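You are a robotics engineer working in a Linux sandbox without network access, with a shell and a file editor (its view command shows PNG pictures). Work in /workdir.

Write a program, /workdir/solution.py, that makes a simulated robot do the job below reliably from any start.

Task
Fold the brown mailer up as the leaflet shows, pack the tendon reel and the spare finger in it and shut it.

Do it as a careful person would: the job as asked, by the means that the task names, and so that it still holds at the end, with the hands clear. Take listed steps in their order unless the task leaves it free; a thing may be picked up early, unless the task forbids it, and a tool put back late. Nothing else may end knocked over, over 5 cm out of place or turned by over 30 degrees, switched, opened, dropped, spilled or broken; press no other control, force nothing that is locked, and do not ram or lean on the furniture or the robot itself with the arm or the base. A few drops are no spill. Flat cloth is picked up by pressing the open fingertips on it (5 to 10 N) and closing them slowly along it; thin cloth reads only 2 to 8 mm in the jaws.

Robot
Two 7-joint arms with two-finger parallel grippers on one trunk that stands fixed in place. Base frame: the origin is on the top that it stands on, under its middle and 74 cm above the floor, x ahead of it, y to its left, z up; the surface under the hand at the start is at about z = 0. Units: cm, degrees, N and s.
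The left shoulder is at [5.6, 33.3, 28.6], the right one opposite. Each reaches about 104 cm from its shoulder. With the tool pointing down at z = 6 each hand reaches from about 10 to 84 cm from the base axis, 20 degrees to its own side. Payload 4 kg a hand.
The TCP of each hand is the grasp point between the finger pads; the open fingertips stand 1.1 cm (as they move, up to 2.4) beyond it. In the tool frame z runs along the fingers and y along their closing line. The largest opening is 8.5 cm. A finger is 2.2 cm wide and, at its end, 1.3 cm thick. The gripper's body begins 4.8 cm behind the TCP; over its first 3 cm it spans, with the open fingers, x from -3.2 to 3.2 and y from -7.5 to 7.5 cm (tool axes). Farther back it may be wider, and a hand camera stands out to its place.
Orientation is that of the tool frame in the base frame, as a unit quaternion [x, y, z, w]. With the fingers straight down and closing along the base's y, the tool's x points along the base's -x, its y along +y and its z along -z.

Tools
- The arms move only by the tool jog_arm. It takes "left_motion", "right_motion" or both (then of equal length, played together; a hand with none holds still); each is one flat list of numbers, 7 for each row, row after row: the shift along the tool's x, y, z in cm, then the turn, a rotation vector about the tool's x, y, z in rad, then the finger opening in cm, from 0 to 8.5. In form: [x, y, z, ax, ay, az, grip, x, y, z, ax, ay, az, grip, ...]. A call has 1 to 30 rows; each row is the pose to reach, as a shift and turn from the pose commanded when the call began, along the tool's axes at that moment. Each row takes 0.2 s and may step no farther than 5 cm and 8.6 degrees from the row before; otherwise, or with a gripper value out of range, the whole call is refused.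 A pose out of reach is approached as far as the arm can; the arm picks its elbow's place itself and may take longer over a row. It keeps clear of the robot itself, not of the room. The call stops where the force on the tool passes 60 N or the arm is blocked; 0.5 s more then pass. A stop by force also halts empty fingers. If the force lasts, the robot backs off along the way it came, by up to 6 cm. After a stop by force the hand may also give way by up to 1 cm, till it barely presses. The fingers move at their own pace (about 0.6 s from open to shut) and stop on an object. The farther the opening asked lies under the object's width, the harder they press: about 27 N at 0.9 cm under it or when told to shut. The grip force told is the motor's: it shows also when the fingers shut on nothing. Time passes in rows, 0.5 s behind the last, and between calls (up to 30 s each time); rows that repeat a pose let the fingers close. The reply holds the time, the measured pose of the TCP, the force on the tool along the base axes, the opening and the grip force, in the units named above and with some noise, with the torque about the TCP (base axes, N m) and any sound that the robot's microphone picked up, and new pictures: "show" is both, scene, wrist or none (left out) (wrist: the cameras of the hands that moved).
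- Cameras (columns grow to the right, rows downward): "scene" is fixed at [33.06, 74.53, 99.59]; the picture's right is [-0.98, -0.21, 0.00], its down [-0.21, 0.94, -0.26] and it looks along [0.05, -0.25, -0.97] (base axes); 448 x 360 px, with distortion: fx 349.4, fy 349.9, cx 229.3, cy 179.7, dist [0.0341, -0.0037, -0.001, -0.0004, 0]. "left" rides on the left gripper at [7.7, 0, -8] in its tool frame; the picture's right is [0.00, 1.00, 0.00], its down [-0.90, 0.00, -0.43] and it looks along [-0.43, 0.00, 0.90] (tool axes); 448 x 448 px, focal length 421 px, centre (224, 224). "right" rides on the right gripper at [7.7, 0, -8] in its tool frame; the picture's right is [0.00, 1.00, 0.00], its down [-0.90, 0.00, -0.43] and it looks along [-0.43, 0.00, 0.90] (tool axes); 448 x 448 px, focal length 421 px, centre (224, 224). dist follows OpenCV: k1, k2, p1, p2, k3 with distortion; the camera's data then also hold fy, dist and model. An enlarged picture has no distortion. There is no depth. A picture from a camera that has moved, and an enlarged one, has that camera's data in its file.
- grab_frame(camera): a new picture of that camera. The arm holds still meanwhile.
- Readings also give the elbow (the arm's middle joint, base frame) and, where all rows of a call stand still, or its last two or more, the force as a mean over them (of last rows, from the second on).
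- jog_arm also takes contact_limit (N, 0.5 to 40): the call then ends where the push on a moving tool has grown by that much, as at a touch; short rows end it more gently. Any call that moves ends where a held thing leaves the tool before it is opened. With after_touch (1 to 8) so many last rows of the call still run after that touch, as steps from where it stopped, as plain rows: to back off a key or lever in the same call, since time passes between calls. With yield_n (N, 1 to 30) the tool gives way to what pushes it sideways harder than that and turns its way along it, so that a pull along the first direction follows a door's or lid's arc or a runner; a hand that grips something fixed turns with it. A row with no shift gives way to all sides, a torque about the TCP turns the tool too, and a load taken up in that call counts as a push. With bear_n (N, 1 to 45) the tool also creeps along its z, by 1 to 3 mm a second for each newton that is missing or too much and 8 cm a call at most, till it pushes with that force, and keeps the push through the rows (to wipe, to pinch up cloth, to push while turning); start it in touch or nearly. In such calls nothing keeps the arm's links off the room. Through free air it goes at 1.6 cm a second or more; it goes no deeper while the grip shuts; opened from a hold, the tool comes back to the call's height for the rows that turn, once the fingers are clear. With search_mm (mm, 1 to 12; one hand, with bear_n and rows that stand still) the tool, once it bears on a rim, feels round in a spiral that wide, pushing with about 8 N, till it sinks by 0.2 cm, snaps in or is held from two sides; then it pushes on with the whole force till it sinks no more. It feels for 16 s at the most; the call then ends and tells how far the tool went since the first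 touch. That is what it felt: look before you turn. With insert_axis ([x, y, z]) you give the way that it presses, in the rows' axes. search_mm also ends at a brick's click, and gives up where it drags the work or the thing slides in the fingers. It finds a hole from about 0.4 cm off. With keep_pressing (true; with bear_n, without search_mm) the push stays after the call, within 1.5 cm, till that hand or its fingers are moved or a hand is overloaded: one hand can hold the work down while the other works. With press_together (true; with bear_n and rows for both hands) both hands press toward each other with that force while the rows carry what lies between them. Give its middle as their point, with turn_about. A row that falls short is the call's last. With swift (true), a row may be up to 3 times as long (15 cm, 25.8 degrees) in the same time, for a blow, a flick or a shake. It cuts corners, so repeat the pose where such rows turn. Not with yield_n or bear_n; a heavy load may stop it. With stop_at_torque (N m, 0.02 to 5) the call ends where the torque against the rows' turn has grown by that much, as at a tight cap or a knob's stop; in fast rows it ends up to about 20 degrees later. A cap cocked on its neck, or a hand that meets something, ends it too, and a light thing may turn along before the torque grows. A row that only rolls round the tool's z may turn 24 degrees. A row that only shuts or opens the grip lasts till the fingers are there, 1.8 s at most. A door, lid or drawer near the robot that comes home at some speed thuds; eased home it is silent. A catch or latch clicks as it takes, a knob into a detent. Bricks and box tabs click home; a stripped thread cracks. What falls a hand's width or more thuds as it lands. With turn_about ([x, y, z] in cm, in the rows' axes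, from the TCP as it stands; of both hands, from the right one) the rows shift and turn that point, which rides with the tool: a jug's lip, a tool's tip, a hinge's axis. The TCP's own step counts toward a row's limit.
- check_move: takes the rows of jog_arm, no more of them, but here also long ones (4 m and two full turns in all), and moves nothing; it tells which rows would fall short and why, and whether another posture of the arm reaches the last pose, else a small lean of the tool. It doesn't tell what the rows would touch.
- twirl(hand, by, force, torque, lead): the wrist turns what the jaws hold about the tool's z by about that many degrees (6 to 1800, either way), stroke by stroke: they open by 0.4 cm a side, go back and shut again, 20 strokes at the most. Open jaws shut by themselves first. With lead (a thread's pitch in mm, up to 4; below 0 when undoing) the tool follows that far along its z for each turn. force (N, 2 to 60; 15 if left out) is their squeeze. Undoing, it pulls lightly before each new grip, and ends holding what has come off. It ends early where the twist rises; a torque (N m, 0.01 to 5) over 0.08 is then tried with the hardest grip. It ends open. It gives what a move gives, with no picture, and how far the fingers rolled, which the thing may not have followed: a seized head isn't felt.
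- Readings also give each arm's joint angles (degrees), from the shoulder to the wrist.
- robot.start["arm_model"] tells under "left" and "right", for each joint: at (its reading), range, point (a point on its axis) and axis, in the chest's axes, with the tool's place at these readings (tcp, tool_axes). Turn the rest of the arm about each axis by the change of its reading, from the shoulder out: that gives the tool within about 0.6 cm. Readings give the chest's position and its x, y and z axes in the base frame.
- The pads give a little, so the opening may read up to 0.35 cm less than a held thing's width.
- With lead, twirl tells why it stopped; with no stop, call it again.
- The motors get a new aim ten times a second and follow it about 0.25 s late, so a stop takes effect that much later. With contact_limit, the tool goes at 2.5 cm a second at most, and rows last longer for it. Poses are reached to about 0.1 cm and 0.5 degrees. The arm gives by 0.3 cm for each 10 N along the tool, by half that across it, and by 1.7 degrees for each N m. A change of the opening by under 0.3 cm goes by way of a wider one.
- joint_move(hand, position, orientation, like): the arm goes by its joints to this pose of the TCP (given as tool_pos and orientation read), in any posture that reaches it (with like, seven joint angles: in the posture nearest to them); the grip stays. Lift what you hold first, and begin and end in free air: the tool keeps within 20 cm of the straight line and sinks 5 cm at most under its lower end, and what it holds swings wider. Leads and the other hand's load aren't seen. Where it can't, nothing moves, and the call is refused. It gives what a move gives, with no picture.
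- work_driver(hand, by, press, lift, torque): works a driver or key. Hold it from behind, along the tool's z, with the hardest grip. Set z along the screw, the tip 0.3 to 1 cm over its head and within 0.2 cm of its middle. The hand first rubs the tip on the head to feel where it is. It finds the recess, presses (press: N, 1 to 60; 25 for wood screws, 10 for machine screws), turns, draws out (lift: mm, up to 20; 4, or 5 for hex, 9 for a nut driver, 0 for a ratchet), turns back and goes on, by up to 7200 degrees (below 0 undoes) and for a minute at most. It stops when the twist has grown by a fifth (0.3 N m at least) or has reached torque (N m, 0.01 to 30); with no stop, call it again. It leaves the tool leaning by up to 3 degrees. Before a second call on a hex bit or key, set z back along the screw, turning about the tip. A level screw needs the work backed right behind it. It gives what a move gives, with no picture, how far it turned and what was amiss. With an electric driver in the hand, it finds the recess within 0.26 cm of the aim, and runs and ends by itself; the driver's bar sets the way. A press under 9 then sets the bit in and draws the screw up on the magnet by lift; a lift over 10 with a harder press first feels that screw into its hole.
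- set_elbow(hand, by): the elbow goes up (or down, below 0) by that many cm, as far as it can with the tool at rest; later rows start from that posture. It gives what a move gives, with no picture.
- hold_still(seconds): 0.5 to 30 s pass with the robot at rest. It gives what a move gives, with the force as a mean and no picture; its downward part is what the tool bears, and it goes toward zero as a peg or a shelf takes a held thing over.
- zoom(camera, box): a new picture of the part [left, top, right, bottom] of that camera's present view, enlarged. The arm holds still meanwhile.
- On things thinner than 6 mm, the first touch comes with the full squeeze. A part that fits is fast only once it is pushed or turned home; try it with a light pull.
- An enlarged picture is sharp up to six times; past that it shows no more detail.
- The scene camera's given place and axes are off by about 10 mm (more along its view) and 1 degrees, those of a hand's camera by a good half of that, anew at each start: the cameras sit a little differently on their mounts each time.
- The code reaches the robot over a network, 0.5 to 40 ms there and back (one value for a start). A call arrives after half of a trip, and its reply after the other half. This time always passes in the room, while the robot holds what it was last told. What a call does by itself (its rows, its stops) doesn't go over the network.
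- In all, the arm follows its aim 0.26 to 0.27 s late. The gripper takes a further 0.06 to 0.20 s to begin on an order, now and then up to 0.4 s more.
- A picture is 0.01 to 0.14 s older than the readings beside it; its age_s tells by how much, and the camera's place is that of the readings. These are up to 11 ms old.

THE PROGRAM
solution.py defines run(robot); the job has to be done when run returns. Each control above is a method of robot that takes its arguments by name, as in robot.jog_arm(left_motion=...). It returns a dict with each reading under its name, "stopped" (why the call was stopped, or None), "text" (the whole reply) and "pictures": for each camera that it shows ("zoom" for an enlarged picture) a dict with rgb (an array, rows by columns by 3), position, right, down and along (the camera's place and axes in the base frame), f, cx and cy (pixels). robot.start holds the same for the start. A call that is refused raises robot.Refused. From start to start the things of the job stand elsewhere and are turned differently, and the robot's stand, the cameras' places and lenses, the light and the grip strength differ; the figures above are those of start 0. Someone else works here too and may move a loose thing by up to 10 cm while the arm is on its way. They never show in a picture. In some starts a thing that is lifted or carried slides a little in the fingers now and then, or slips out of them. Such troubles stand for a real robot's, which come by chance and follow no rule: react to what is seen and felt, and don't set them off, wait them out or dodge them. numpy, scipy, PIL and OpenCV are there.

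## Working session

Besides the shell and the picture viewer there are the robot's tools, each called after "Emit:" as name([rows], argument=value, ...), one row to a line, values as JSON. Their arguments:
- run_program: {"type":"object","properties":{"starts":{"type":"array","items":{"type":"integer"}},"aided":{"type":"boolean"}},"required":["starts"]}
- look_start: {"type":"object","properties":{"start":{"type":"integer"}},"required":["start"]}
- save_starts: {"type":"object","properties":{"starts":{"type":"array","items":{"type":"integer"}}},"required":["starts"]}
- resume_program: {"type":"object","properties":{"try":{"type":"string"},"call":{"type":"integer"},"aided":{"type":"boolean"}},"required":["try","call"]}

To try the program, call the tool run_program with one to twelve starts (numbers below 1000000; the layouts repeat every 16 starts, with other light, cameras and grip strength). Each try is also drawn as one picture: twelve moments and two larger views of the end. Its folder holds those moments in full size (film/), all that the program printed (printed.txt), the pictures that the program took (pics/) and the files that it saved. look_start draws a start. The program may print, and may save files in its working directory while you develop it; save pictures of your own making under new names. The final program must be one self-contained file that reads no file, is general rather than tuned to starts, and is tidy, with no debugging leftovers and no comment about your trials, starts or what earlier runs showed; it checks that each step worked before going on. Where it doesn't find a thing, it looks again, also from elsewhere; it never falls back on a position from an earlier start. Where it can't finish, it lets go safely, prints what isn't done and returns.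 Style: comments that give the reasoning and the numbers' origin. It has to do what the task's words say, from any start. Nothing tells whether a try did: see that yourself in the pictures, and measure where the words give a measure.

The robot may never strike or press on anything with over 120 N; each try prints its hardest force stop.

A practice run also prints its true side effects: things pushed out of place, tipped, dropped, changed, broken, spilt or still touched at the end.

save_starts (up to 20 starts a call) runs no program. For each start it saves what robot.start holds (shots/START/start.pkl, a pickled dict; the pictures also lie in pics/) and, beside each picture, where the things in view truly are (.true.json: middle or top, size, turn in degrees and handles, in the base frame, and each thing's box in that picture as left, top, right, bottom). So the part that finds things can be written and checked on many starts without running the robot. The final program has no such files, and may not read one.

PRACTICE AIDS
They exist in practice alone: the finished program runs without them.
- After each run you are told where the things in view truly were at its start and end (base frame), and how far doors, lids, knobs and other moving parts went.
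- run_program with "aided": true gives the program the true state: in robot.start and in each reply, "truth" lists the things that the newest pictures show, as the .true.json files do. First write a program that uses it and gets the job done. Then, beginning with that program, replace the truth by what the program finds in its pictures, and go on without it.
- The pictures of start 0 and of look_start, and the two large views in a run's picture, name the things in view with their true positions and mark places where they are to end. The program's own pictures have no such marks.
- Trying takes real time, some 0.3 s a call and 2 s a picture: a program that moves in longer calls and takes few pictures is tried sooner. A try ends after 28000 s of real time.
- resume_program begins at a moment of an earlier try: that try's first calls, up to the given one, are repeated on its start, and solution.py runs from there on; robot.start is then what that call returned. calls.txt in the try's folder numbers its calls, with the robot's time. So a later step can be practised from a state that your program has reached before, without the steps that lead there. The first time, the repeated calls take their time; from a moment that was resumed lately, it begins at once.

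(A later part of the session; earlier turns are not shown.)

```bash
cd /workdir; cat src/a_core.py src/d_arms.py
```

```text
"""Fold the brown mailer as its leaflet shows, pack the reel and the spare finger, and shut it.

One hand holds the card while the other bends one crease at a time.  Every bend is a stroke
written in the mailer's own frame; a small planner picks the hand, its lean and the hold, and
slides the card to a better place on the table when nothing fits where it lies.
Units: cm, degrees, N, s.
"""
import contextlib
import functools
import itertools
from collections import namedtuple

import cv2
import numpy as np
from scipy import ndimage, optimize, sparse
from scipy.sparse.csgraph import dijkstra
from scipy.spatial.transform import Rotation

X, Y, Z = np.eye(3)
HANDS = ('left', 'right')
OTHER = {'left': 'right', 'right': 'left'}
SIGN = {'left': -1, 'right': 1}          # of the mailer's sides, along its own X


class Trouble(Exception):
    """A step cannot be done or did not work."""


# ---------------------------------------------------------------------------- small geometry

def norm(v):
    return np.sqrt((np.asarray(v) ** 2).sum(-1))


def unit(v):
    return np.asarray(v, float) / norm(v)[..., None]


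def rot(axis, degrees):
    """Rotation matrices about one axis; degrees may be an array."""
    x, y, z = unit(axis)
    cross = np.array([[0, -z, y], [z, 0, -x], [-y, x, 0]])
    a = np.radians(degrees)[..., None, None]
    return np.eye(3) + np.sin(a) * cross + (1 - np.cos(a)) * (cross @ cross)


def apply(R, v):
    return (R @ np.asarray(v, float)[..., None])[..., 0]


def rotvec(R):
    return Rotation.from_matrix(R).as_rotvec()


def wrap(degrees):
    return (np.asarray(degrees) + 180) % 360 - 180


def heading(v):
    return np.degrees(np.arctan2(v[..., 1], v[..., 0]))


def ramp(x, start, end):
    """0 before start, 1 after end, linear between."""
    return float(np.clip((x - start) / (end - start), 0, 1))


def upright(yaw):
    """The tool pointing straight down, its x (the camera's side) towards this heading."""
    return rot(Z, yaw) @ np.diag([1., -1., -1.])


def leaned(R, towards, degrees):
    """The tool R with its wrist leaned towards a level direction."""
    return rot((-towards[1], towards[0], 0), degrees) @ R


def lean_of(R):
    return np.degrees(np.arccos(np.clip(-R[..., 2, 2], -1, 1)))


def to_world(site, points):
    """Mailer frame to base frame; a site is the mailer's (x, y, yaw)."""
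    site = np.asarray(site, float)
    return apply(rot(Z, site[..., 2]), points) + site * [1, 1, 0]


# ---------------------------------------------------------------------------- the card
# Mailer frame: origin under the middle of the base, +Y towards the lid, +X to its right.
# The outline and the creases were measured in rectified close-ups of the flat blank.

CARD = 0.24                               # thickness; the creases lie at half of it
HALF_X, HALF_Y, HEIGHT = 8.7, 5.1, 6.05   # creases round the base, and the walls' height
LID, TUCK, WING_X, EAR_X = 10.0, 5.5, 7.75, 8.4
SIDE_END = 21.25                          # free edge of an inner wall in the flat blank
Panel = namedtuple('Panel', 'parent crease out outline')   # out: from the crease, when flat


def _panels():
    def both(half):
        return np.array(half + [(-x, y) for x, y in half[::-1]])

    panels = {
        'base': Panel(None, 0, Y, both([(8.7, -5.1), (8.7, 5.1)])),
        'front wall': Panel('base', 5.1, -Y, both([(8.4, -11.15), (8.4, -5.1)])),
        'back wall': Panel('base', 5.1, Y, both([(8.4, 5.1), (8.4, 11.15)])),
        'lid': Panel('back wall', 11.15, Y, both([(7.75, 11.15), (7.75, 21.15)])),
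        'tuck flap': Panel('lid', 21.15, Y, both([(7.3, 21.15), (7.3, 24.4), (6.65, 26.0), (5.0, 26.65)])),
    }
    ear = np.array([(8.4, 5.4), (13.15, 5.4), (13.15, 9.4), (10.7, 10.9), (8.4, 11.0)])
    wing = np.array([(7.75, 11.4), (8.6, 11.5), (10.7, 12.9), (13.0, 15.6), (13.0, 18.8), (7.75, 20.6)])
    for side, s in SIGN.items():
        for name, parent, crease, outline in (
                ('front ear', 'front wall', EAR_X, ear * [1, -1]),
                ('back ear', 'back wall', EAR_X, ear),
                ('lid wing', 'lid', WING_X, wing),
                ('outer wall', 'base', 8.7, [(8.7, -5.2), (14.75, -5.2), (14.75, 5.2), (8.7, 5.2)]),
                ('wall top', f'{side} outer wall', 14.75, [(14.75, -4.9), (15.35, -4.9), (15.35, 4.9), (14.75, 4.9)]),
                ('inner wall', f'{side} wall top', 15.35, [(15.35, -4.85), (21.25, -4.65), (21.25, 4.65), (15.35, 4.85)])):
            panels[f'{side} {name}'] = Panel(parent, crease, s * X, np.array(outline) * [s, 1])
    return panels


PANELS = _panels()


def along_outline(outline, spacing):
    """Points round a closed polygon, about so far apart."""
    ends = np.roll(outline, -1, 0)
    return np.concatenate([np.linspace(a, b, int(np.ceil(norm(b - a) / spacing)), endpoint=False)
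                           for a, b in zip(outline, ends)])


def within(outline, points, margin=0.):
    contour = outline.astype('f4')
    return np.array([cv2.pointPolygonTest(contour, (float(x), float(y)), True) > margin for x, y in points], bool)


def spread_over(outline):
    """Rim and face of a panel as points, closer together than the hand's thinnest link (1.3)."""
    low, high = outline.min(0), outline.max(0)
    grid = np.mgrid[low[0]:high[0]:1.1, low[1]:high[1]:1.1].reshape(2, -1).T
    return np.concatenate([along_outline(outline, 0.8), grid[within(outline, grid, 0.4)]])


DOTS = {name: spread_over(panel.outline) for name, panel in PANELS.items()}


@functools.lru_cache(maxsize=4096)
def _hinge(name, degrees):
    out, crease = PANELS[name].out, PANELS[name].crease
    turn = rot(np.cross(out, Z), degrees)
    pivot = out * crease + Z * CARD / 2
    return turn, pivot - turn @ pivot


def placement(name, folds):
    """(R, t) that take a panel from the flat blank to where these fold angles put it."""
    R, t = np.eye(3), np.zeros(3)
    while name != 'base':
        if folds.get(name):
            turn, shift = _hinge(name, float(folds[name]))
            R, t = turn @ R, turn @ t + shift
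        name = PANELS[name].parent
    return R, t


def on_panel(name, flat, folds, level=CARD / 2):
    """Where points of the flat blank are; level 0 is the outer face and CARD the inner one."""
    R, t = placement(name, folds)
    flat = np.asarray(flat, float)
    return flat @ R[:, :2].T + R[:, 2] * level + t


def raised_dots(folds, names=PANELS):
    """Points of the card that stand above the table, in the mailer frame."""
    dots = np.concatenate([on_panel(name, DOTS[name], folds) for name in names])
    return np.concatenate([dots[dots[:, 2] > 0.5], [[0, 0, -99]]])


# ---------------------------------------------------------------------------- hand and arm
# Sizes in the tool frame, from side views of the gripper and from touching the table with it.

PAD_X, PAD_Y = 1.1, 0.72                  # half width and thickness of a fingertip
OPEN = 8.5
Pose = namedtuple('Pose', 'p R grip')


def tip_z(grip):
    """How far the fingertips stand beyond the TCP; they swing back as they open."""
    return np.interp(grip, [0, 2, 4, 6, 8.5], [2.4, 2.43, 2.25, 1.87, 1.09])


@functools.lru_cache(maxsize=256)
def hand_boxes(grip):
    """The hand as boxes (x0, x1, |y|0, |y|1, z0, z1); the first two are the finger's end."""
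    t, h = tip_z(grip), grip / 2
    return np.array([
        (-1.1, 1.1, h, h + 0.72, t - 3.7, t),                    # pad
        (-0.8, 0.8, h + 0.6, h + 1.4, t - 3.6, t - 0.55),        # back of the finger
        (-1.95, 1.95, h + 0.1, h + 1.7, t - 4.8, t - 3.3),       # its joint
        (-0.8, 0.8, h + 1.4, h + 3.1, t - 5.7, t - 4.1),         # its lever
        (-1.95, 1.95, h * 0.7, h + 1.3, -6.5, t - 4.6),          # inner link
        (-1.3, 1.3, 6.0, 7.45, -6.5, -2.9),                      # outer link: stays out when shut
        (-1.95, 1.95, -1, 2.8, -6.5, -4.8),                      # palm
        (-1.95, 1.95, -1, 7.0, -9.7, -6.3),
        (-5.3, 0, -1, 1.6, -12.5, -8.3),                         # plug
        (-4.0, 4.0, -1, 4.0, -31, -9.5),                         # body and wrist
        (4.0, 10.6, -1, 1.6, -13, -8.0),                         # hand camera
        (3.0, 8.4, -1, 4.9, -17.5, -13.8)])                      # the wrist's own camera housing


def hand_gap(pose, dots, parts=slice(None)):
    """Least distance, axis by axis, from some parts of the hand to a set of points."""
    q = ((dots - pose.p) @ pose.R).astype('f4')
    q[:, 1] = abs(q[:, 1])
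    q = q[(abs(q[:, 0] - 2.6) < 11) & (q[:, 1] < 10.5) & (q[:, 2] < 5.5)].T[:, :, None]
    if not q.size:
        return 3.
    b = hand_boxes(pose.grip)[parts].T.astype('f4')
    return min(3., float(np.maximum(b[0::2, None] - q, q - b[1::2, None]).max(0).min()))


def lowest_link(pose):
    """Height of the hand's lowest point other than the fingers' ends."""
    b = hand_boxes(pose.grip)[2:]
    x, y, z = pose.R[2]
    return pose.p[2] + ((b[:, :2] * x).min(1) - b[:, 3] * abs(y) + (b[:, 4:] * z).min(1)).min()


# The same hand as balls (x, y, z, radius) for the rougher tests against the room and the other arm.
BALLS = np.array([(0, s * y, z, r) for s in (1, -1)
                  for y, z, r in ((0.6, 1.0, 1.3), (1.2, -2.0, 2.2), (6.7, -4.0, 1.5), (5.8, -7.6, 2.4))]
                 + [(0, 0, -7, 3.4), (-0.6, 0, -11.5, 5.0), (8.5, 0, -10.2, 2.6), (6, 2.6, -15.6, 2.9),
                    (6, -2.6, -15.6, 2.9), (0, 0, -18, 4.5), (0, 0, -24.5, 4.9), (0, 0, -31, 6.0)])
BALL_SPREAD = np.zeros((len(BALLS), 3))
BALL_SPREAD[[0, 1, 4, 5], 1] = 0.5, 0.5, -0.5, -0.5             # the fingers' balls move with the opening
LINK_RADII = np.array([5.3] * 10)
ARM_RADII = np.concatenate([BALLS[:, 3], LINK_RADII])

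# The arm, from robot.start['arm_model']: shoulder, upper arm, forearm, wrist centre to TCP.
SHOULDER = {'left': np.array([6, 33, 28.58]), 'right': np.array([6, -33, 28.58])}
UPPER_ARM, FOREARM, WRIST = 42.08, 31.43, 30.95


def hand_balls(p, R, grip):
    local = BALLS[:, :3] + np.asarray(grip)[..., None, None] * BALL_SPREAD
    return p[..., None, :] + local @ np.swapaxes(R, -1, -2)


def posture(hand, p, R):
    """Elbow, wrist and ease of the arm with its elbow up, as the robot carries it.

    Ease is the least margin to a joint's limit, in cm or in steps of 3 to 5 degrees; it is
    negative where the pose should not be asked for.
    """
    axis = R[..., 2]
    wrist = p - WRIST * axis
    span = norm(wrist - SHOULDER[hand])
    towards = (wrist - SHOULDER[hand]) / span[..., None]
    level = norm(towards[..., :2]) + 1e-9
    cosine = np.clip((UPPER_ARM ** 2 + span ** 2 - FOREARM ** 2) / (2 * UPPER_ARM * span), -1, 1)
    up = (Z - towards * towards[..., 2:]) / level[..., None]
    elbow = SHOULDER[hand] + UPPER_ARM * (towards * cosine[..., None] + up * np.sqrt(1 - cosine ** 2)[..., None])
    fore = np.einsum('...i,...ij->...j', unit(wrist - elbow), R)     # the forearm in tool axes
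    bend = np.degrees(np.arccos(np.clip(fore[..., 2], -1, 1)))       # joint 6
    roll = heading(fore)                                             # joint 7
    sideways = (towards[..., 0] * axis[..., 1] - towards[..., 1] * axis[..., 0]) / level
    under = (unit(wrist - elbow) * up).sum(-1) * (axis * towards).sum(-1) \
        - (unit(wrist - elbow) * towards).sum(-1) * (axis * up).sum(-1)
    twist = np.degrees(np.arctan2(abs(sideways), under))             # joint 5
    ease = np.minimum.reduce([71.5 - span, span - 25.5, span * level - 12,
                              (113 - bend) / 3, (bend - 14) / 3, (160 - abs(roll)) / 4, (110 - twist) / 5,
                              (165 - abs(heading(towards))) / 5])
    return elbow, wrist, ease


def arm_balls(hand, p, R, grip, elbow=None):
    """Centres of the balls of hand, forearm and upper arm (ARM_RADII), and the arm's ease."""
    usual, wrist, ease = posture(hand, p, R)
    elbow = (usual if elbow is None else elbow)[..., None, :]
    fore = elbow + (wrist[..., None, :] - elbow) * np.linspace(0, 0.8, 5)[:, None]
    upper = SHOULDER[hand] + (elbow - SHOULDER[hand]) * np.linspace(0.17, 0.83, 5)[:, None]
    return np.concatenate([hand_balls(p, R, grip), fore, upper], -2), ease


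def balls_gap(a, a_radii, b, b_radii):
    """Least gap between two sets of balls; leading axes broadcast."""
    squared = (a ** 2).sum(-1)[..., :, None] + (b ** 2).sum(-1)[..., None, :] - 2 * a @ np.swapaxes(b, -1, -2)
    return (np.sqrt(np.maximum(squared, 0)) - a_radii[:, None] - b_radii).min((-1, -2))


# ---------------------------------------------------------------------------- driving the arms

class Arms:
    """The robot's controls in terms of poses in the base frame."""

    def __init__(self, robot):
        self.robot, self.reading, self.clicks = robot, robot.start, 0
        self.aim = {hand: self.pose(hand) for hand in HANDS}     # what each hand was last told
        self.pressing = None                                      # (hand, force) while one holds the card down
        self.loads = {}                                           # of a hand that carries: balls (x, y, z, radius) in its frame

    def pose(self, hand):
        return Pose(np.array(self.reading[f'{hand}_tool_pos'], float),
                    Rotation.from_quat(self.reading[f'{hand}_orientation']).as_matrix(),
                    float(np.clip(self.reading[f'{hand}_grip_width'], 0, OPEN)))

    def force(self, hand):
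        return np.array(self.reading.get(f'{hand}_mean force', self.reading[f'{hand}_wrist_force']), float)

    def torque(self, hand):
        """About the TCP, in N cm."""
        return np.array(self.reading[f'{hand}_wrist_torque'], float) * 100

    def balls(self, hand):
        return arm_balls(hand, *self.pose(hand), np.array(self.reading[f'{hand}_elbow'], float))[0]

    def call(self, control, **arguments):
        try:
            reading = getattr(self.robot, control)(**arguments)
        except self.robot.Refused as refusal:
            raise Trouble(f'{control} was refused: {refusal}') from refusal
        self.clicks += 'click' in reading['text']
        if 'left_tool_pos' in reading:
            self.reading = reading
        return reading

    def settle(self, hand, turn=False):
        """Count from where the hand is.  After a stop the robot does so too, also for its turn."""
        pose, aim = self.pose(hand), self.aim[hand]
        self.aim[hand] = Pose(pose.p, pose.R if turn else aim.R, aim.grip)

    def move(self, hand, poses, stride=4.6, swing=8.2, **options):
        """Run through these poses, a row each or more if far apart.  Returns why it stopped."""
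        if self.pressing and self.pressing[0] == hand:
            self.pressing = None
        while poses:
            origin, rows = self.aim[hand], []
            for pose in poses:
                last = rows[-1] if rows else origin
                turn = rotvec(last.R.T @ pose.R)
                count = int(max(norm(pose.p - last.p) / stride, np.degrees(norm(turn)) / swing)) + 1
                rows += [Pose(last.p + (pose.p - last.p) * share, last.R @ Rotation.from_rotvec(turn * share).as_matrix(), pose.grip)
                         for share in np.arange(1, count + 1) / count]
            batch = list(itertools.takewhile(lambda row: norm(rotvec(origin.R.T @ row.R)) < 2.6, rows[:30]))
            motion = [float(value) for row in batch
                      for value in (*(row.p - origin.p) @ origin.R, *rotvec(origin.R.T @ row.R), row.grip)]
            reading = self.call('jog_arm', **{f'{hand}_motion': motion}, **options)
            self.aim[hand], poses, stopped = batch[-1], rows[len(batch):], reading['stopped']
            if 'out of reach' in reading['text'] and norm(self.pose(hand).p - batch[-1].p) > 0.5:
                stopped = stopped or 'out of reach'
            if stopped:
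                self.settle(hand, True)
                if 'held thing left' not in stopped or hand in self.loads:
                    return stopped
                # Also told when fingertips merely come off the card: go on from the nearest row.
                poses = rows[np.argmin([norm(row.p - self.aim[hand].p) for row in batch]):]
                if self.pressing:
                    self.settle(self.pressing[0], True)
                    self.keep_pressing(*self.pressing)
            elif 'bear_n' in options:
                # The robot has crept on by itself, and its aim lies ahead by what the arm gives.
                way = origin.R @ options['insert_axis']
                give = options['bear_n'] * (0.015 + 0.015 * (way @ origin.R[:, 2]) ** 2)
                crept = way * ((self.pose(hand).p - batch[-1].p) @ way + give)
                self.aim[hand], *poses = [row._replace(p=row.p + crept) for row in [batch[-1]] + poses]
        return None

    def raise_elbow(self, hand):
        """The elbow drifts sideways over long ways; the planner counts on its being up."""
        pose = self.pose(hand)
        if norm(posture(hand, pose.p, pose.R)[0] - self.reading[f'{hand}_elbow']) > 6:
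            self.call('set_elbow', hand=hand, by=6)

    def shift(self, hand, by, **options):
        return self.move(hand, [self.aim[hand]._replace(p=self.aim[hand].p + by)], **options)

    def grip(self, hand, opening):
        self.move(hand, [self.aim[hand]._replace(grip=opening)] * 5)

    def touch(self, hand, by, force, stride=0.2):
        """Go slowly until something is felt."""
        return self.shift(hand, by, stride=stride, contact_limit=force) is not None

    def bear(self, hand, poses, force, way=-Z, **options):
        """Run through poses while the robot keeps up a push."""
        return self.move(hand, poses, bear_n=force, insert_axis=(way @ self.aim[hand].R).tolist(), **options)

    def keep_pressing(self, hand, force, pose=None):
        self.bear(hand, [pose or self.aim[hand]] * (4 if pose else 8), force, keep_pressing=True)
        self.pressing = hand, force
```

```bash
cd /workdir; cat src/c_plan.py
```

```text
# ---------------------------------------------------------------------------- the room

Thing = namedtuple('Thing', 'site size')           # lying on the table: (x, y, yaw) and its box


def to_local(site, points):
    return (np.asarray(points, float) - [site[0], site[1], 0]) @ rot(Z, site[2])


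class Table(namedtuple('Table', 'yaw low high')):
    """Its extent along its own axes; its +Y is towards the wall."""

    def depth(self, points):
        """How far inside its edge."""
        q = to_local((0, 0, self.yaw), points)[..., :2]
        return np.minimum(q - self.low, self.high - q).min(-1)


def box_distance(points, low, high):
    beyond = np.maximum(np.subtract(low, points), points - high)
    return norm(np.maximum(beyond, 0)) + np.minimum(beyond.max(-1), 0)


def rod_distance(points, a, b, radius):
    a, b = np.array(a, float), np.array(b, float)
    along = np.clip((points - a) @ (b - a) / ((b - a) @ (b - a)), 0, 1)
    return norm(points - a - along[..., None] * (b - a)) - radius


class Room:
    """Distance to everything that must not be touched, kept on a grid."""
    CORNER, CELL, SHAPE = np.array([-66, -105, 0.]), 1.5, (112, 141, 56)

    def __init__(self, table=None, leaflet=None):
        self.table, self.leaflet = table, leaflet
        self.points = p = self.CORNER + np.moveaxis(np.indices(self.SHAPE, 'f4'), 0, -1) * self.CELL
        own = [rod_distance(p, shoulder - 40 * Z, shoulder, 4.7) for shoulder in SHOULDER.values()]
        own += [np.maximum(norm(p[..., :2] + (1.5, 0)) - 4.6, p[..., 2] - 9),     # the trunk's foot,
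                box_distance(p, (-12, -3, 8), (8, 3, 13)),                        # its bracket
                rod_distance(p, (-1, 0, 10), (-22, 0, 75), 3.5)]                  # and its pole
        around = [np.full(self.SHAPE, 99.)]
        if leaflet is not None:                                                   # an easel leaning back
            q = to_local(leaflet, p)
            around.append(np.maximum(box_distance(q, (-21.3, -9.8, -9), (21.3, 300, 27)),
                                     -(q[..., 1] + 9.8) * 0.87 + q[..., 2] * 0.49))
        if table is not None:
            # The wall is behind the table.  At either end, a counter of the usual size (90 cm high,
            # 62 deep) may stand against that wall, with jars on it a hand's length from its edge.
            q = to_local((0, 0, table.yaw), p) - [0, table.high[1], 0]
            q[..., 0] = np.maximum(q[..., 0] - table.high[0], table.low[0] - q[..., 0])
            around += [1 - q[..., 1], box_distance(q, (2.5, -63, -9), (300, 99, 16.5)), box_distance(q, (14, -60, -9), (300, 99, 38))]
        self.own, self.furniture = (np.minimum.reduce(parts).astype('f4') for parts in (own, around))
        self.set_things([])

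    def set_things(self, things):
        self.around = self.furniture.copy()
        for thing in things:
            q = to_local(thing.site, self.points[:, :, :12])
            half = np.array(thing.size) / 2
            near = box_distance(q, -half * [1, 1, 9], half * [1, 1, 2])
            self.around[:, :, :12] = np.minimum(self.around[:, :, :12], near)
        self.grid = np.minimum(self.own, self.around)

    def gap(self, points, grid=None):
        index = np.moveaxis((np.asarray(points) - self.CORNER) / self.CELL, -1, 0)
        return ndimage.map_coordinates(self.grid if grid is None else grid, index, order=1, mode='nearest')

    def arm_gap(self, balls):
        """The two balls next to the shoulder are left out: they always overlap its own column."""
        keep = np.r_[:len(BALLS) + 5, -3:0]
        return (self.gap(balls[..., keep, :]) - ARM_RADII[keep]).min(-1)


# ---------------------------------------------------------------------------- choosing strokes and sites

def placed(sites, poses):
    """Poses of the mailer frame in the base frame; arrays of sites and of poses broadcast."""
    sites = np.asarray(sites, float)
    turn = rot(Z, sites[..., 2])
    return Pose(apply(turn, poses.p) + sites * [1, 1, 0], turn @ poses.R, poses.grip)


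def shifted(poses, by):
    return [pose._replace(p=pose.p + by) for pose in poses]


def picked(poses, *index):
    return Pose(*(part[index] for part in poses))


def comfort(room, hand, poses):
    """Least margin of each pose, to the joints' limits and (less 1 cm) to the room."""
    ease = posture(hand, poses.p, poses.R)[2]
    fine = ease > 0
    balls = arm_balls(hand, poses.p[fine], poses.R[fine], np.broadcast_to(poses.grip, ease.shape)[fine])[0]
    ease[fine] = np.minimum(ease[fine], room.arm_gap(balls) - 1)
    return ease


def margins(room, step, sites, worker, wanted=0.):
    """Margins of a step's strokes and of its holds at each site; over 3 cm is as good as any.

    Whatever has fallen below the wanted margin is not looked at any further.
    """
    strokes = np.tile(np.minimum(3 * step.stroke_room, step.limit[worker]), (len(sites), 1))
    for key in range(step.keys.p.shape[1]):
        i, j = np.nonzero(strokes > wanted)
        strokes[i, j] = np.minimum(strokes[i, j], comfort(room, worker, placed(sites[i], picked(step.keys, j, key))))
    if not step.may_hold:
        return strokes, np.full((len(sites), 1), 3.)
    holds = np.minimum(3 * step.hold_room, 3) * ((strokes > wanted) @ (2 * step.apart > wanted))
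    for poses in (step.hovers, step.hold_poses):
        i, j = np.nonzero(holds > wanted)
        poses = placed(sites[i], picked(poses, j))
        holds[i, j] = np.minimum(holds[i, j], comfort(room, OTHER[worker], poses))
    pressing = np.array([hold.kind in ('base', 'flap') for hold in step.holds])[j]
    holds[i, j] = np.minimum(holds[i, j], np.where(pressing, room.table.depth(poses.p + poses.R[..., 2] * 2) - 4.5, 3))
    return strokes, holds


def best_margin(room, step, sites, wanted):
    """For each site, the margin of the step's best pair of stroke and hold."""
    best = np.full(len(sites), -9.)
    for worker, k in itertools.product(HANDS, range(0, len(sites), 300)):
        strokes, holds = margins(room, step.prepare(), sites[k:k + 300], worker, wanted)
        for i in np.nonzero((strokes.max(1) > wanted) & (holds.max(1) > wanted))[0]:
            best[k + i] = max(best[k + i], np.minimum(np.minimum(strokes[i, :, None], holds[i]), 2 * step.apart).max())
    return best


Plan = namedtuple('Plan', 'margin worker stroke hold')


def plans(room, step, site, held=None):
    """The ways to do a step where the mailer lies, best first; `held` is the (hand, hold) in use."""
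    @functools.cache
    def working(worker, i):
        poses = placed(site, stacked(step.strokes[i]))
        return comfort(room, worker, poses).min(), arm_balls(worker, *poses)[0][::4]

    options = []
    for worker in HANDS:
        (strokes,), (holds,) = margins(room, step.prepare(), site[None], worker)
        for i in np.nonzero(strokes > 0)[0]:
            strokes[i] = min(strokes[i], working(worker, i)[0])
        pairs = np.minimum(np.minimum(strokes[:, None], holds), 2 * step.apart)
        merit = pairs + 0.15 * (strokes[:, None] + holds + np.minimum(step.apart, 4)) - step.twist / 60
        merit -= 0.03 * lean_of(step.keys.R[:, 2, None])          # upright is surer
        if step.may_hold:
            merit -= 0.01 * lean_of(step.hold_poses.R)
            merit += [held is not None and held[0] != worker and held[1] is hold for hold in step.holds]
        options += [(-merit[i, j], pairs[i, j], worker, i, j) for i, j in zip(*np.nonzero(pairs > 0))]
    for _, margin, worker, i, j in sorted(options)[:200]:
        if step.may_hold:
            one, other = working(worker, i)[1], arm_balls(OTHER[worker], *placed(site, step.holds[j].pose))[0]
            links = slice(len(BALLS), None)
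            if min(balls_gap(one, ARM_RADII, other[links], LINK_RADII).min(),
                   balls_gap(one[:, links], LINK_RADII, other, ARM_RADII).min()) < 2.5:
                continue
        yield Plan(margin, worker, step.strokes[i], step.holds[j])


class Slides:
    """All the sites that the card can be slid to without brushing anything, and the ways there."""
    REACH, CELL, TURN = 32, 1.0, 5

    def __init__(self, room, site, folds):
        self.room = room
        rim = np.concatenate([on_panel(name, along_outline(panel.outline, 3), folds) for name, panel in PANELS.items()])
        self.rim = rim[np.unique((rim / 1.5).round(), axis=0, return_index=True)[1]]
        steps = np.arange(-self.REACH, self.REACH + 1) * self.CELL
        # A flat blank can only be drawn along under the fingertips, which does not turn it.
        turns = np.arange(0, 360, self.TURN) if 'front wall' in folds else [0]
        self.sites = site + np.stack(np.meshgrid(steps, steps, turns, indexing='ij'), -1)
        self.start = np.array(site, float)
        self.from_own, self.from_around = (self.clearance(self.start, grid) - 0.15 for grid in (room.own, room.around))
        free = np.stack([self.is_free(layer) for layer in np.moveaxis(self.sites, 2, 0)], -1)
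        index = np.arange(free.size).reshape(free.shape)
        links = []
        for move in itertools.product((-1, 0, 1), repeat=3):
            if move > (0, 0, 0) and abs(move[2]) < len(turns):
                neighbour = np.roll(index, move, (0, 1, 2))
                both = free & free.flat[neighbour]
                both[[0, -1]] = both[:, [0, -1]] = False
                cost = norm(np.multiply(move, (self.CELL, self.CELL, self.TURN * 0.2)))
                links.append((index[both], neighbour[both], np.full(both.sum(), cost)))
        a, b, cost = map(np.concatenate, zip(*links))
        self.cost, self.previous = dijkstra(sparse.csr_matrix((cost, (a, b)), shape=(free.size,) * 2), False,
                                            index[self.REACH, self.REACH, 0], return_predecessors=True)
        self.coarse = (index[2::3, 2::3, ::2] if len(turns) > 1 else index[::2, ::2]).ravel()
        self.sites = self.sites.reshape(-1, 3)

    def clearance(self, sites, grid=None):
        return self.room.gap(to_world(sites[..., None, :], self.rim), grid).min(-1)

    def is_free(self, sites):
        """A card that starts close to something, or under a foot of the robot, may take a while to get clear."""
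        corners = to_world(sites[..., None, :], np.pad(PANELS['base'].outline, ((0, 0), (0, 1))))
        support = self.room.table.depth(corners)
        away = norm((sites - self.start)[..., :2]) + abs(wrap((sites - self.start)[..., 2])) * 0.2
        free = (support.mean(-1) > 4) | (away < 6)
        own = (self.from_own if self.from_own > 0 else -99) + 0.08 * away
        for grid, least in ((self.room.around, self.from_around + 0.08 * away), (self.room.own, own)):
            free[free] = self.clearance(sites[free], grid) > np.minimum(least[free], 1.2)
        return free

    def route(self, goal):
        """Sites along the way to one of self.sites, with the grid's stairs cut off."""
        cells = [goal]
        while self.previous[cells[-1]] >= 0:
            cells.append(self.previous[cells[-1]])
        sites = self.sites[cells[::-1]]
        sites[:, 2] = np.unwrap(sites[:, 2], period=360)
        route, k = [sites[0]], 0
        while k < len(sites) - 1:
            for j in range(len(sites) - 1, k, -1):
                line = np.linspace(sites[k], sites[j], j - k + 1)[1:]
                if j == k + 1 or self.is_free(line).all():
                    break
            route += list(line)
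            k = j
        return np.array(route)


def better_site(room, slides, steps, wanted):
    """The index of the reachable site that suits the longest run of the coming steps, or None."""
    cells = slides.coarse[np.isfinite(slides.cost[slides.coarse])]
    cells = cells[slides.clearance(slides.sites[cells]) > np.clip(slides.clearance(slides.start) - 0.15, 0.5, 1.2)]
    least, runs = np.full(len(cells), 2.), []
    for step in steps:
        least = np.minimum(least, best_margin(room, step, slides.sites[cells], wanted))
        cells, least = cells[least > wanted], least[least > wanted]
        if not len(cells):
            break
        order = np.argsort(slides.cost[cells] * 0.02 - least)
        runs.append(cells[order[:45:3]])
        cells, least = cells[order[:1500]], least[order[:1500]]
    for count in range(len(runs), 0, -1):                         # so far the arms were looked at one by one
        for cell in runs[count - 1]:
            found = (next(plans(room, step, slides.sites[cell]), None) for step in steps[:count])
            if all(plan and plan.margin > wanted for plan in found):
                return cell
    return None


# ---------------------------------------------------------------------------- ways through free air

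def polar(hand, pose):
    """A pose as heading and distance from the arm's column, height, lean (2) and roll.

    The roll is counted as the last joint counts it, so that straight lines in these numbers
    never run through that joint's end.
    """
    offset, axis = pose.p - SHOULDER[hand], pose.R[:, 2]
    lean = lean_of(pose.R) * -axis[:2] / (norm(axis[:2]) + 1e-12)
    straight = leaned(pose.R, lean + 1e-12, -norm(lean))
    elbow, wrist, _ = posture(hand, pose.p, pose.R)
    joint = heading((wrist - elbow) @ pose.R)
    roll = joint + wrap(heading(straight[:, 0]) - heading(offset) - joint)
    return np.array([heading(offset), norm(offset[:2]), pose.p[2], *lean, roll])


def from_polar(hand, rows, grip):
    rows = np.asarray(rows, float)
    p = SHOULDER[hand] * [1, 1, 0] + rot(Z, rows[:, 0])[..., 0] * rows[:, 1:2] + rows[:, 2:3] * Z
    lean = Rotation.from_rotvec(np.radians(np.stack([-rows[:, 4], rows[:, 3], 0 * rows[:, 0]], -1))).as_matrix()
    return Pose(p, lean @ upright(rows[:, 0] + rows[:, 5]), np.full(len(rows), grip))


POLAR_CM = np.array([0.75, 1, 1, 0.5, 0.5, 0.4])                 # what a unit of each is worth as a way


def polar_line(a, b):
    return np.linspace(a, b, int(norm((b - a) * POLAR_CM) / 1.5) + 2)[1:]


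def air_route(room, hand, start, goal, other_balls, card_dots, load=()):
    """Poses from start to goal that keep clear of everything, or None.

    Tried in turn: straight, up and over, and two random trees grown towards each other.  `load`
    are balls (x, y, z, radius) in the tool frame.  Next to its ends a way need be no roomier
    than they are.
    """
    ends = np.array([polar(hand, start), polar(hand, goal)])
    load = np.reshape(load, (-1, 4))

    def gaps(rows):
        poses = from_polar(hand, rows, goal.grip)
        balls, ease = arm_balls(hand, *poses)
        found = [ease + 1.5, room.arm_gap(balls), balls_gap(balls, ARM_RADII, other_balls, ARM_RADII) - 0.5,
                 (balls[..., 2] - ARM_RADII).min(-1) - 0.5, [hand_gap(Pose(*pose), card_dots) for pose in zip(*poses)]]
        if len(load):
            carried = poses.p[:, None] + load[:, :3] @ np.swapaxes(poses.R, -1, -2)
            found += [(room.gap(carried) - load[:, 3]).min(-1), balls_gap(carried, load[:, 3], other_balls, ARM_RADII),
                      balls_gap(carried, load[:, 3], card_dots, np.zeros(len(card_dots))),
                      room.table.depth(poses.p) - 4]                  # what slips out is to land on the table
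        return np.transpose(found)

    at_ends = gaps(ends)
    if at_ends[1, 2] < -0.5:                                      # the other arm is where this one is to go
        return None

    def free_run(a, b):
        """The rows from a towards b, as far as they are free."""
        rows = polar_line(a, b)
        away = norm((rows[:, None] - ends) * POLAR_CM)
        wanted = np.minimum((at_ends + 0.05 * away[..., None]).min(1), 1.6) - 0.15
        return rows[np.logical_and.accumulate((gaps(rows) >= wanted).all(1))]

    def is_free(a, b):
        return len(free_run(a, b)) == len(polar_line(a, b))

    def grown():
        random = np.random.default_rng(0)
        trees = [[[end]] for end in ends]                         # each node is its way from the root
        for k in range(300):
            aim = ends[random.integers(2)] + (random.normal(size=6) * [30, 12, 6, 16, 16, 50] + [0, 0, 14, 0, 0, 0]) * random.random()
            met = []
            for tree in trees[::(-1) ** k]:
                way = min(tree, key=lambda way: norm((way[-1] - aim) * POLAR_CM))
                run = free_run(way[-1], aim)
                if not len(run):
                    break
                tree.append(way + [run[-1]])
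                met.append(tree[-1])
                if len(met) == 2 and np.allclose(run[-1], aim):
                    there, back = met[::(-1) ** k]
                    return there + back[-2::-1]
                aim = run[-1]
        return None

    simple = [ends] + [[ends[0], *(np.r_[end[:2], max(end[2], height), end[3:]] for end in ends), ends[1]]
                       for height in (ends[:, 2].max() + 3, 20, 28, 36)]
    corners = next((way for way in simple if all(map(is_free, way, way[1:]))), None)
    corners = grown() if corners is None else corners
    if corners is None:
        return None
    rows, k = [], 0
    while k < len(corners) - 1:                                   # leave out the corners that are not needed
        j = next(j for j in range(len(corners) - 1, k, -1) if j == k + 1 or is_free(corners[k], corners[j]))
        rows, k = rows + list(polar_line(corners[k], corners[j])), j
    return [Pose(*pose) for pose in zip(*from_polar(hand, rows, goal.grip))]


def resting_poses(room, hand, near, avoid):
    """High, upright poses for an idle hand that keep clear of these arm balls, nearest first."""
    rows = np.array(list(itertools.product(range(-150, 151, 12), (30, 38, 46, 54), (27, 34), [0], [0], (-90, 0, 90))))
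    poses = from_polar(hand, rows, near.grip)
    balls = arm_balls(hand, *poses)[0]
    margin = np.minimum(comfort(room, hand, poses), balls_gap(balls[:, None], ARM_RADII, avoid, ARM_RADII).min(1) / 2.5)
    cost = norm((rows - polar(hand, near)) * POLAR_CM) - 12 * np.minimum(margin, 4)
    return [Pose(*(part[k] for part in poses)) for k in np.argsort(cost) if margin[k] > 1.5]
```

```bash
cd /workdir; cat src/f_looking.py; cat dev/log.py
```

```text
# ---------------------------------------------------------------------------- getting about

class Flying:
    """Takes the hands through the air, past all that is known to be there."""

    def __init__(self, robot):
        self.arms, self.room = Arms(robot), Room()
        self.site = None                  # of the mailer
        self.seen = {}                    # its fold angles, as last seen
        self.held = None                  # (hand, hold) while it is being held

    def card_dots(self):
        return raised_dots({}) if self.site is None else to_world(self.site, raised_dots(self.seen))

    def fly(self, hand, route):
        arms = self.arms
        # The route's poses are 1.5 cm apart: take longer strides except next to its ends.
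        rows = [pose for k, pose in enumerate(route, 1 - len(route))
                if k % (2 if min(-k, k + len(route)) < 7 else 3) == 0]
        arms.settle(hand)
        stopped = arms.move(hand, rows)
        there = arms.pose(hand)
        if stopped or norm(there.p - route[-1].p) > 1 or norm(rotvec(there.R.T @ route[-1].R)) > 0.06:
            raise Trouble(f'the {hand} hand did not get where it was sent ({stopped or "out of reach"})')
        arms.raise_elbow(hand)
        arms.settle(hand)

    def try_flights(self, flights):
        """Do these (hand, goal) flights one after the other, provided that there is a way for all."""
        arms, routes = self.arms, []
        poses, balls = ({hand: get(hand) for hand in HANDS} for get in (arms.pose, arms.balls))
        for hand, goal in flights:
            routes.append(air_route(self.room, hand, poses[hand], goal, balls[OTHER[hand]], self.card_dots(), arms.loads.get(hand, ())))
            if routes[-1] is None:
                return False
            poses[hand], balls[hand] = goal, arm_balls(hand, *goal)[0]
        for (hand, _), route in zip(flights, routes):
            self.fly(hand, route)
        return True

    def asides(self, hand, poses):
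        """A few flights that put an idle hand where the other one can take these poses."""
        avoid = np.concatenate([arm_balls(OTHER[hand], *poses)[0], self.arms.balls(OTHER[hand])[None]])
        return [(hand, pose) for pose in resting_poses(self.room, hand, self.arms.aim[hand], avoid)[:45:15]]

    def rise(self):
        """Take the free hands well above the card, unless the other one is busy."""
        for hand in HANDS:
            if not (self.held or self.arms.loads) and self.arms.pose(hand).p[2] < 24:
                any(self.try_flights([aside]) for aside in self.asides(hand, stacked([self.arms.pose(OTHER[hand])])))

    def travel(self, hand, goal, then=None):
        """Fly one hand; the other one steps aside if it is in the way.

        `then` are the poses that this hand is to work through, with the other one above the card's reach.
        """
        idle, poses = OTHER[hand], stacked([goal]) if then is None else then
        clear = (balls_gap(self.arms.balls(idle), ARM_RADII, arm_balls(hand, *poses)[0], ARM_RADII).min() > 3
                 and (then is None or self.arms.pose(idle).p[2] > 25))
        return ((clear and self.try_flights([(hand, goal)]))
                or any(self.try_flights([aside, (hand, goal)]) for aside in self.asides(idle, poses)))

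    def meet(self, goals):
        """Fly both hands to their goals, in whichever order leaves room."""
        orders = [[(hand, goals[hand]) for hand in order] for order in (HANDS, HANDS[::-1])]
        return (any(self.try_flights(order) for order in orders)
                or any(self.try_flights([aside, first, second]) for first, second in orders
                       for aside in self.asides(second[0], stacked([first[1]]))))


# ---------------------------------------------------------------------------- looking

class Looking(Flying):
    """Finds things with the hands' cameras; the fixed one is too coarse for the card's edges."""

    def __init__(self, robot):
        super().__init__(robot)
        self.lenses = {hand: Lens() for hand in HANDS}
        self.lying = {}                   # the sites of the items that are still on the table

    def view(self, hand):
        picture = self.arms.call('grab_frame', camera=hand)['pictures'][hand]
        return View(picture, robot_balls(*map(self.arms.balls, HANDS)), self.lenses[hand])

    def look_round(self, inwards):
        """Six pictures from each hand, turned round high up and this far towards the robot's middle."""
        arms, rows, views = self.arms, {}, []
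        middle = np.mean([[SHOULDER[hand], arms.pose(hand).p] for hand in HANDS], (0, 1))
        for hand in HANDS:
            pose = arms.pose(hand)
            rows[hand] = polar(hand, pose._replace(p=pose.p + inwards * unit((middle - pose.p) * [1, 1, 0])))
            rows[hand][1:5] = np.clip(rows[hand][1], 28, 44), 44, 0, 0
            arms.shift(hand, Z * max(38 - pose.p[2], 0))
            if not self.try_flights([(hand, picked(from_polar(hand, [rows[hand]], OPEN), 0))]):
                rows[hand] = polar(hand, arms.pose(hand))
        for hand, row in rows.items():
            for roll in np.arange(-150, 151, 60) * (-1 if row[5] > 0 else 1):
                goal = np.r_[row[:5], roll]
                arms.move(hand, [Pose(*pose) for pose in zip(*from_polar(hand, polar_line(row, goal)[::-4][::-1], OPEN))])
                views.append(self.view(hand))
                row = goal
            self.lenses[hand].wood = self.lenses[hand].wood or table_colour(views[-6:])
        return views

    def survey(self):
        """Find the blank, the table, the leaflet and the items."""
        views = []
        for inwards in (10, 16, -12):
            views += self.look_round(inwards)
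            site, match = find(views, card_pattern({}))
            if match > 0.5:
                self.site = fit_card(views, site, {}, calibrate=True).site
                table = find_table(views, self.site)
                leaflet, match = find(views, LEAFLET, table, None, (table.yaw, 25))
                if match > 0.5:
                    break
        else:
            raise Trouble('the blank and its leaflet were not found')
        self.room = Room(table, leaflet)
        for item in LOOKS:
            self.note(item, find_item(views, item, table)[0])
        # The flat blank is a known pattern: seen from several sides, it shows how each camera sits on its mount.
        close = []
        for hand in HANDS * 3:
            close += self.look_at_card(close, [hand])
        fit = fit_card(views + close, self.site, {}, calibrate=True)
        self.site = fit.site
        if fit.share < 0.75:
            self.find_card()
        for item in LOOKS:
            self.locate(item)

    def look_at(self, target, distance, hands=HANDS, unlike=(), worth=None):
        """A list with one picture of the target, from another side than the views `unlike`; or an empty one.

        `worth` tells how many cm of travel a camera's place is worth.
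        """
        worth = worth or (lambda camera: 300 * camera.sees(target + ring(5, 0)).mean())
        arms, poses, options = self.arms, looking_poses(target, distance), []
        busy = set(arms.loads) | set(self.held[:1] if self.held else ())
        for hand in set(hands) - busy:
            now, other = polar(hand, arms.pose(hand)), arms.balls(OTHER[hand])
            for k in np.nonzero(comfort(self.room, hand, poses) > 1)[0]:
                pose = picked(poses, k)
                balls = arm_balls(hand, *pose)[0]
                crowded, camera = balls_gap(balls, ARM_RADII, other, ARM_RADII) < 3, hand_camera(pose, robot_balls(balls, other))
                if not (crowded and busy):
                    novel = min([0.7 * distance] + [norm(camera.p - view.p) for view in unlike]) / distance
                    cost = norm((polar(hand, pose) - now) * POLAR_CM) + 60 * crowded
                    options.append((cost - 150 * novel - worth(camera), hand, k))
        for _, hand, k in sorted(options)[:12:2]:
            if self.try_flights([(hand, picked(poses, k))]) if busy else self.travel(hand, picked(poses, k)):
                return [self.view(hand)]
        return []

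    def look_at_card(self, unlike, hands=HANDS, names=(), wide=False):
        """A picture with many of the card's edges in it, above all those of the panels named."""
        sets = [points[shows] for points, _, shows in (card_edges(self.seen, part) for part in (PANELS, family(names)) if part)]
        sets[0] = sets[0][::3]
        middle = np.mean([(points.min(0) + points.max(0)) / 2 for points in sets], 0)

        def worth(camera):
            return sum(200 * in_sight(camera, self.site, self.seen, points).mean() for points in sets)

        for distance in (55, 46) if wide else (46, 38, 55) if len(self.seen) < 2 else (40, 48, 33):
            views = self.look_at(to_world(self.site, middle), distance, hands, unlike, worth)
            if views:
                return views
        return []

    def find_card(self, names=()):
        """Measure the site and the folds anew; the panels named may be far from where they are expected."""
        self.rise()
        views = self.look_at_card([], names=names)
        for wide in (False, True, True):
            views += self.look_at_card(views, names=names, wide=wide)
            if not views:
                continue
            fit = read_card(views, self.site, self.seen, names)
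            if fit.share < SURE:                                  # somebody may have moved it
                site = find(views, card_pattern(self.seen), self.room.table, self.site, (self.site[2], 40))[0]
                fit = max(fit, read_card(views, site, self.seen, names), key=lambda fit: fit.share)
            if fit.share >= SURE and fit.doubt < 0.25:
                self.site, self.seen = fit.site, fit.folds
                return
        raise Trouble('the mailer was not found again')

    def card_has_moved(self, hands=HANDS):
        """A glance from where the hands stand.  It only raises the alarm: so close up, few edges show."""
        fit = fit_card([self.view(hand) for hand in hands], self.site, self.seen)
        moved = norm((fit.site - self.site) * [1, 1, 0.2])
        return fit.doubt < 9 and (fit.share < 0.45 or moved > 0.6)

    def note(self, item, site):
        """Where an item lies on the table now; None once it is taken."""
        self.lying = {other: place for other, place in {**self.lying, item: site}.items() if place is not None}
        self.room.set_things([Thing(place, other.size) for other, place in self.lying.items()])

    def locate(self, item, near=None):
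        """Find an item close up; failing that from further off, and at last all over the table."""
        table, near = self.room.table, self.lying[item] if near is None else near
        views, spots = [], level_grid((15, 0), 75, 25).reshape(-1, 3)
        spots = spots[table.depth(spots) > 3]
        spots = [near * [1, 1, 0]] * 2 + list(spots[np.argsort(norm(spots - near * [1, 1, 0]))])
        for spot in [None] + spots:
            if spot is not None:
                views += self.look_at(spot, 48, unlike=views[-1:])
                near, match = find_item(views[-1:], item, table) if views else (near, 0)
                if match < 0.5:
                    continue
            close = self.look_at(near * [1, 1, 0], 26) or self.look_at(near * [1, 1, 0], 34)
            site, match = find_item(close, item, table, near) if close else (near, 0)
            if match > 0.7:
                return self.note(item, site)
        raise Trouble(f'the {item.name} was not found')

# ======================= development logging (works aided and unaided) =======================
import pickle,os,time,sys,traceback,base64
np.set_printoptions(precision=2,suppress=True,linewidth=200)
TRUTH={}; NCALL=[-1]; REC=[]; T0=time.time(); JOB=[None]; TAG=['survey']; LOGF=open('log.txt','w')
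CHEAT=globals().get('CHEAT',False); STATE=globals().get('STATE'); SAVE=globals().get('SAVE',True)
def log(*a): print(f'{JOB[0].arms.reading["t"]:4.0f}s c{NCALL[0]}',*a,file=LOGF,flush=True)
def note_truth(r):
    for t in r.get('truth') or []:
        if t['name']!='lid': TRUTH[t['name'].replace('brown mailer ','')]=t
def wrapm(cls,name):
    def deco(f):
        old=getattr(cls,name); setattr(cls,name,lambda self,*a,**k:f(old,self,*a,**k))
    return deco
@wrapm(Arms,'call')
def _(old,self,control,**k):
    NCALL[0]+=1; r=old(self,control,**k); note_truth(r)
    if r.get('stopped') and 'as much as was asked' not in r['stopped']: log('   stop:',r['stopped'][:110])
    for ln in r['text'].split('\n'):
        if control=='jog_arm' and ('out of reach' in ln or 'sound' in ln.lower()): log('   ~',ln[:130])
    return r
SHORT=lambda n:''.join(w[0] for w in n.split()) if n not in('lid','left lid wing','right lid wing') else {'lid':'lid','left lid wing':'lwing','right lid wing':'rwing'}[n]
def tfolds(): return {k:t['now'] for k,t in TRUTH.items() if k in PANELS and 'now' in t}
def tsite(n): t=TRUTH[n]; return np.array([*t['centre'][:2],t['yaw']],float)
def serr(site,n='brown mailer'):
    if n not in TRUTH: return np.zeros(3)
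    t=tsite(n); return np.r_[to_local(t,site*[1,1,0])[:2],wrap(site[2]-t[2])].round(1)+0.
@wrapm(Looking,'view')
def _(old,self,hand):
    v=old(self,hand)
    if SAVE and TAG[0]!='survey':
        REC.append(dict(tag=TAG[0],call=NCALL[0],hand=hand,p=v.p,R=v.R,f=v.f,centre=v.centre,balls=v.balls,png=cv2.imencode('.png',v.rgb)[1],
                    error=v.lens.error.copy(),wood=v.lens.wood,site=self.site.copy(),seen=dict(self.seen),truth={k:(t.get('now'),t.get('centre'),t.get('yaw')) for k,t in TRUTH.items()}))
        pickle.dump(REC[-1],open('rec.pkl','ab')); REC.clear()
    return v
@wrapm(Looking,'survey')
def _(old,self):
    JOB[0]=self; note_truth(self.arms.robot.start); old(self)
    log('survey',self.site,serr(self.site),self.room.table,self.room.leaflet,[(s,serr(s,i.name)) for i,s in self.lying.items()],[l.error for l in self.lenses.values()]); TAG[0]='x'
FITS=[]
_rc=read_card
def read_card(*a): FITS.append(_rc(*a)); return FITS[-1]
NF=[0]
@wrapm(Looking,'find_card')
def _(old,self,names=()):
    NF[0]+=1; was,TAG[0]=TAG[0],('find',NF[0],tuple(names)); FITS.clear(); before=self.site; fail=None
    try: old(self,names)
    except Trouble as t: fail=t
    TAG[0]=was; T=tfolds(); e=serr(self.site)
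    log(f'  find{NF[0]}','prior',serr(before),'err',e,' '.join(f'{f.share:.2f}/{f.doubt:.2f}' for f in FITS),' '.join(f'{SHORT(k)}={v:.0f}'+(f'({T[k]:.0f})' if k in T else '') for k,v in self.seen.items() if k in names or abs(v-T.get(k,v))>6 or (not T and names)),fail or '')
    if CHEAT:
        if fail or norm(e*[1,1,.2])>.45: log('  CHEAT site'); self.site=tsite('brown mailer')
        self.seen={k:T.get(k,v) or .1 for k,v in self.seen.items()}
    elif fail: raise fail
_fc=fit_card
def fit_card(*a,**k): LASTFIT[:]=[_fc(*a,**k)]; return LASTFIT[0]
LASTFIT=[]
@wrapm(Looking,'card_has_moved')
def _(old,self,*a):
    NF[0]+=1; was,TAG[0]=TAG[0],('glance',NF[0],()); r=old(self,*a); TAG[0]=was; f=LASTFIT[0]
    log(f'  glance{NF[0]}','prior',serr(self.site),'fit',serr(f.site),f'{f.share:.2f}/{f.doubt:.2f}','ALARM' if r else '')
    return norm(serr(self.site)*[1,1,.2])>.6 if CHEAT else r
_fi=find_item
def find_item(views,item,*a):
    r=_fi(views,item,*a)
    if TAG[0]!='survey': log('  item',item.name,r[0],f'{r[1]:.2f}',serr(r[0],item.name))
    return r
@wrapm(Holding,'slide')
def _(old,self,route): log('  slide',len(route),route[0],route[-1]); old(self,route)
@wrapm(Holding,'take_hold')
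def _(old,self,hand,hold,force):
    old(self,hand,hold,force); H=hold.pose; log('  hold',hand,hold.kind,(H.p+H.R[:,2]*2).round(1),f'lean {lean_of(H.R):.0f} g {self.arms.pose(hand).grip:.2f}')
@wrapm(Bending,'start_flap')
def _(old,self,*a):
    r=old(self,*a)
    if r is None: log('  flap slipped')
    return r
@wrapm(Bending,'bend')
def _(old,self,step,plan):
    R=plan.stroke[2].R; log('  bend',plan.worker,f'm {plan.margin:.1f}','axis',-R[:,2].round(1),'cam',R[:,0].round(1),'tip',(plan.stroke[2].p+R[:,2]*2.4).round(1)); old(self,step,plan)
@wrapm(Packing,'set_down')
def _(old,self,pose):
    old(self,pose); log('  set down tcp z',self.left_at[2].round(2))
@wrapm(Job,'attempt')
def _(old,self,steps):
    try: return old(self,steps)
    except Trouble as t: log('  TROUBLE',t); raise
@wrapm(Job,'worked')
def _(old,self,step,clicked):
    r=old(self,step,clicked)
    if step.kind=='pack' and step.subject.name in TRUTH: t=TRUTH[step.subject.name]; log('  in box',to_local(tsite('brown mailer'),t['centre']),wrap(t['yaw']-tsite('brown mailer')[2]))
    if not r: log('  NOT DONE')
    return r
@wrapm(Job,'do')
def _(old,self,steps):
    k=17-len(steps); h=self.held and (self.held[0],[i for i,x in enumerate(HOLDS) if x is self.held[1]][0])
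    pickle.dump(dict(k=k,call=NCALL[0],site=self.site,folds=self.folds,seen=self.seen,held=h,anchor=self.anchor and (tuple(self.anchor[0]),self.anchor[1]),aim={h:tuple(p) for h,p in self.arms.aim.items()},
        table=tuple(self.room.table),leaflet=self.room.leaflet,lying={i.name:s for i,s in self.lying.items()},lens={h:(l.error,l.wood) for h,l in self.lenses.items()},pressing=self.arms.pressing,truth=TRUTH,
        reading={k:v for k,v in self.arms.reading.items() if k not in('pictures','truth','text','arm_model')}),open(f'state{k}.pkl','wb'))
    log(f'== {k} {steps[0].title} [{time.time()-T0:.0f}s]',self.site.round(1))
    if k>=globals().get('LAST',99): raise Trouble('dev stop')
    old(self,steps)
if STATE:
    D=pickle.loads(base64.b64decode(STATE)); _ls=leaflet_steps
    def leaflet_steps(): return _ls()[D['k']:]
    @wrapm(Arms,'__init__')
    def _(old,self,robot):
        if 'left_tool_pos' not in robot.start: robot.start.update(D['reading'])
        old(self,robot)
    def _resume(j):
        JOB[0]=j; TAG[0]='x'; TRUTH.update(D['truth']); NCALL[0]=D['call']; j.room=Room(Table(*D['table']),D['leaflet']); j.site,j.folds,j.seen=D['site'],D['folds'],D['seen']
        for i in LOOKS: j.note(i,D['lying'].get(i.name))
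        j.held=D['held'] and (D['held'][0],HOLDS[D['held'][1]]); j.anchor=D['anchor'] and (Pose(*D['anchor'][0]),D['anchor'][1]); j.arms.pressing=D['pressing']
        j.arms.aim={h:Pose(*p) for h,p in D['aim'].items()}
        for h,l in j.lenses.items(): l.error,l.wood=D['lens'][h]
    Looking.survey=_resume
_run=run
_print=print
def print(*a,**k):
    if 'file' in k: return _print(*a,**k)
    log('PRINT',*a); t=' '.join(map(str,a))
    if not t.startswith('Trying'): _print(t[:110])
def run(robot):
    try: _run(robot)
    except Exception: traceback.print_exc(file=LOGF); LOGF.flush(); print('CRASH',traceback.format_exc()[-300:])
    log('end',f'[{time.time()-T0:.0f}s]',' '.join(f'{SHORT(k)}={v:.0f}' for k,v in tfolds().items()))
```

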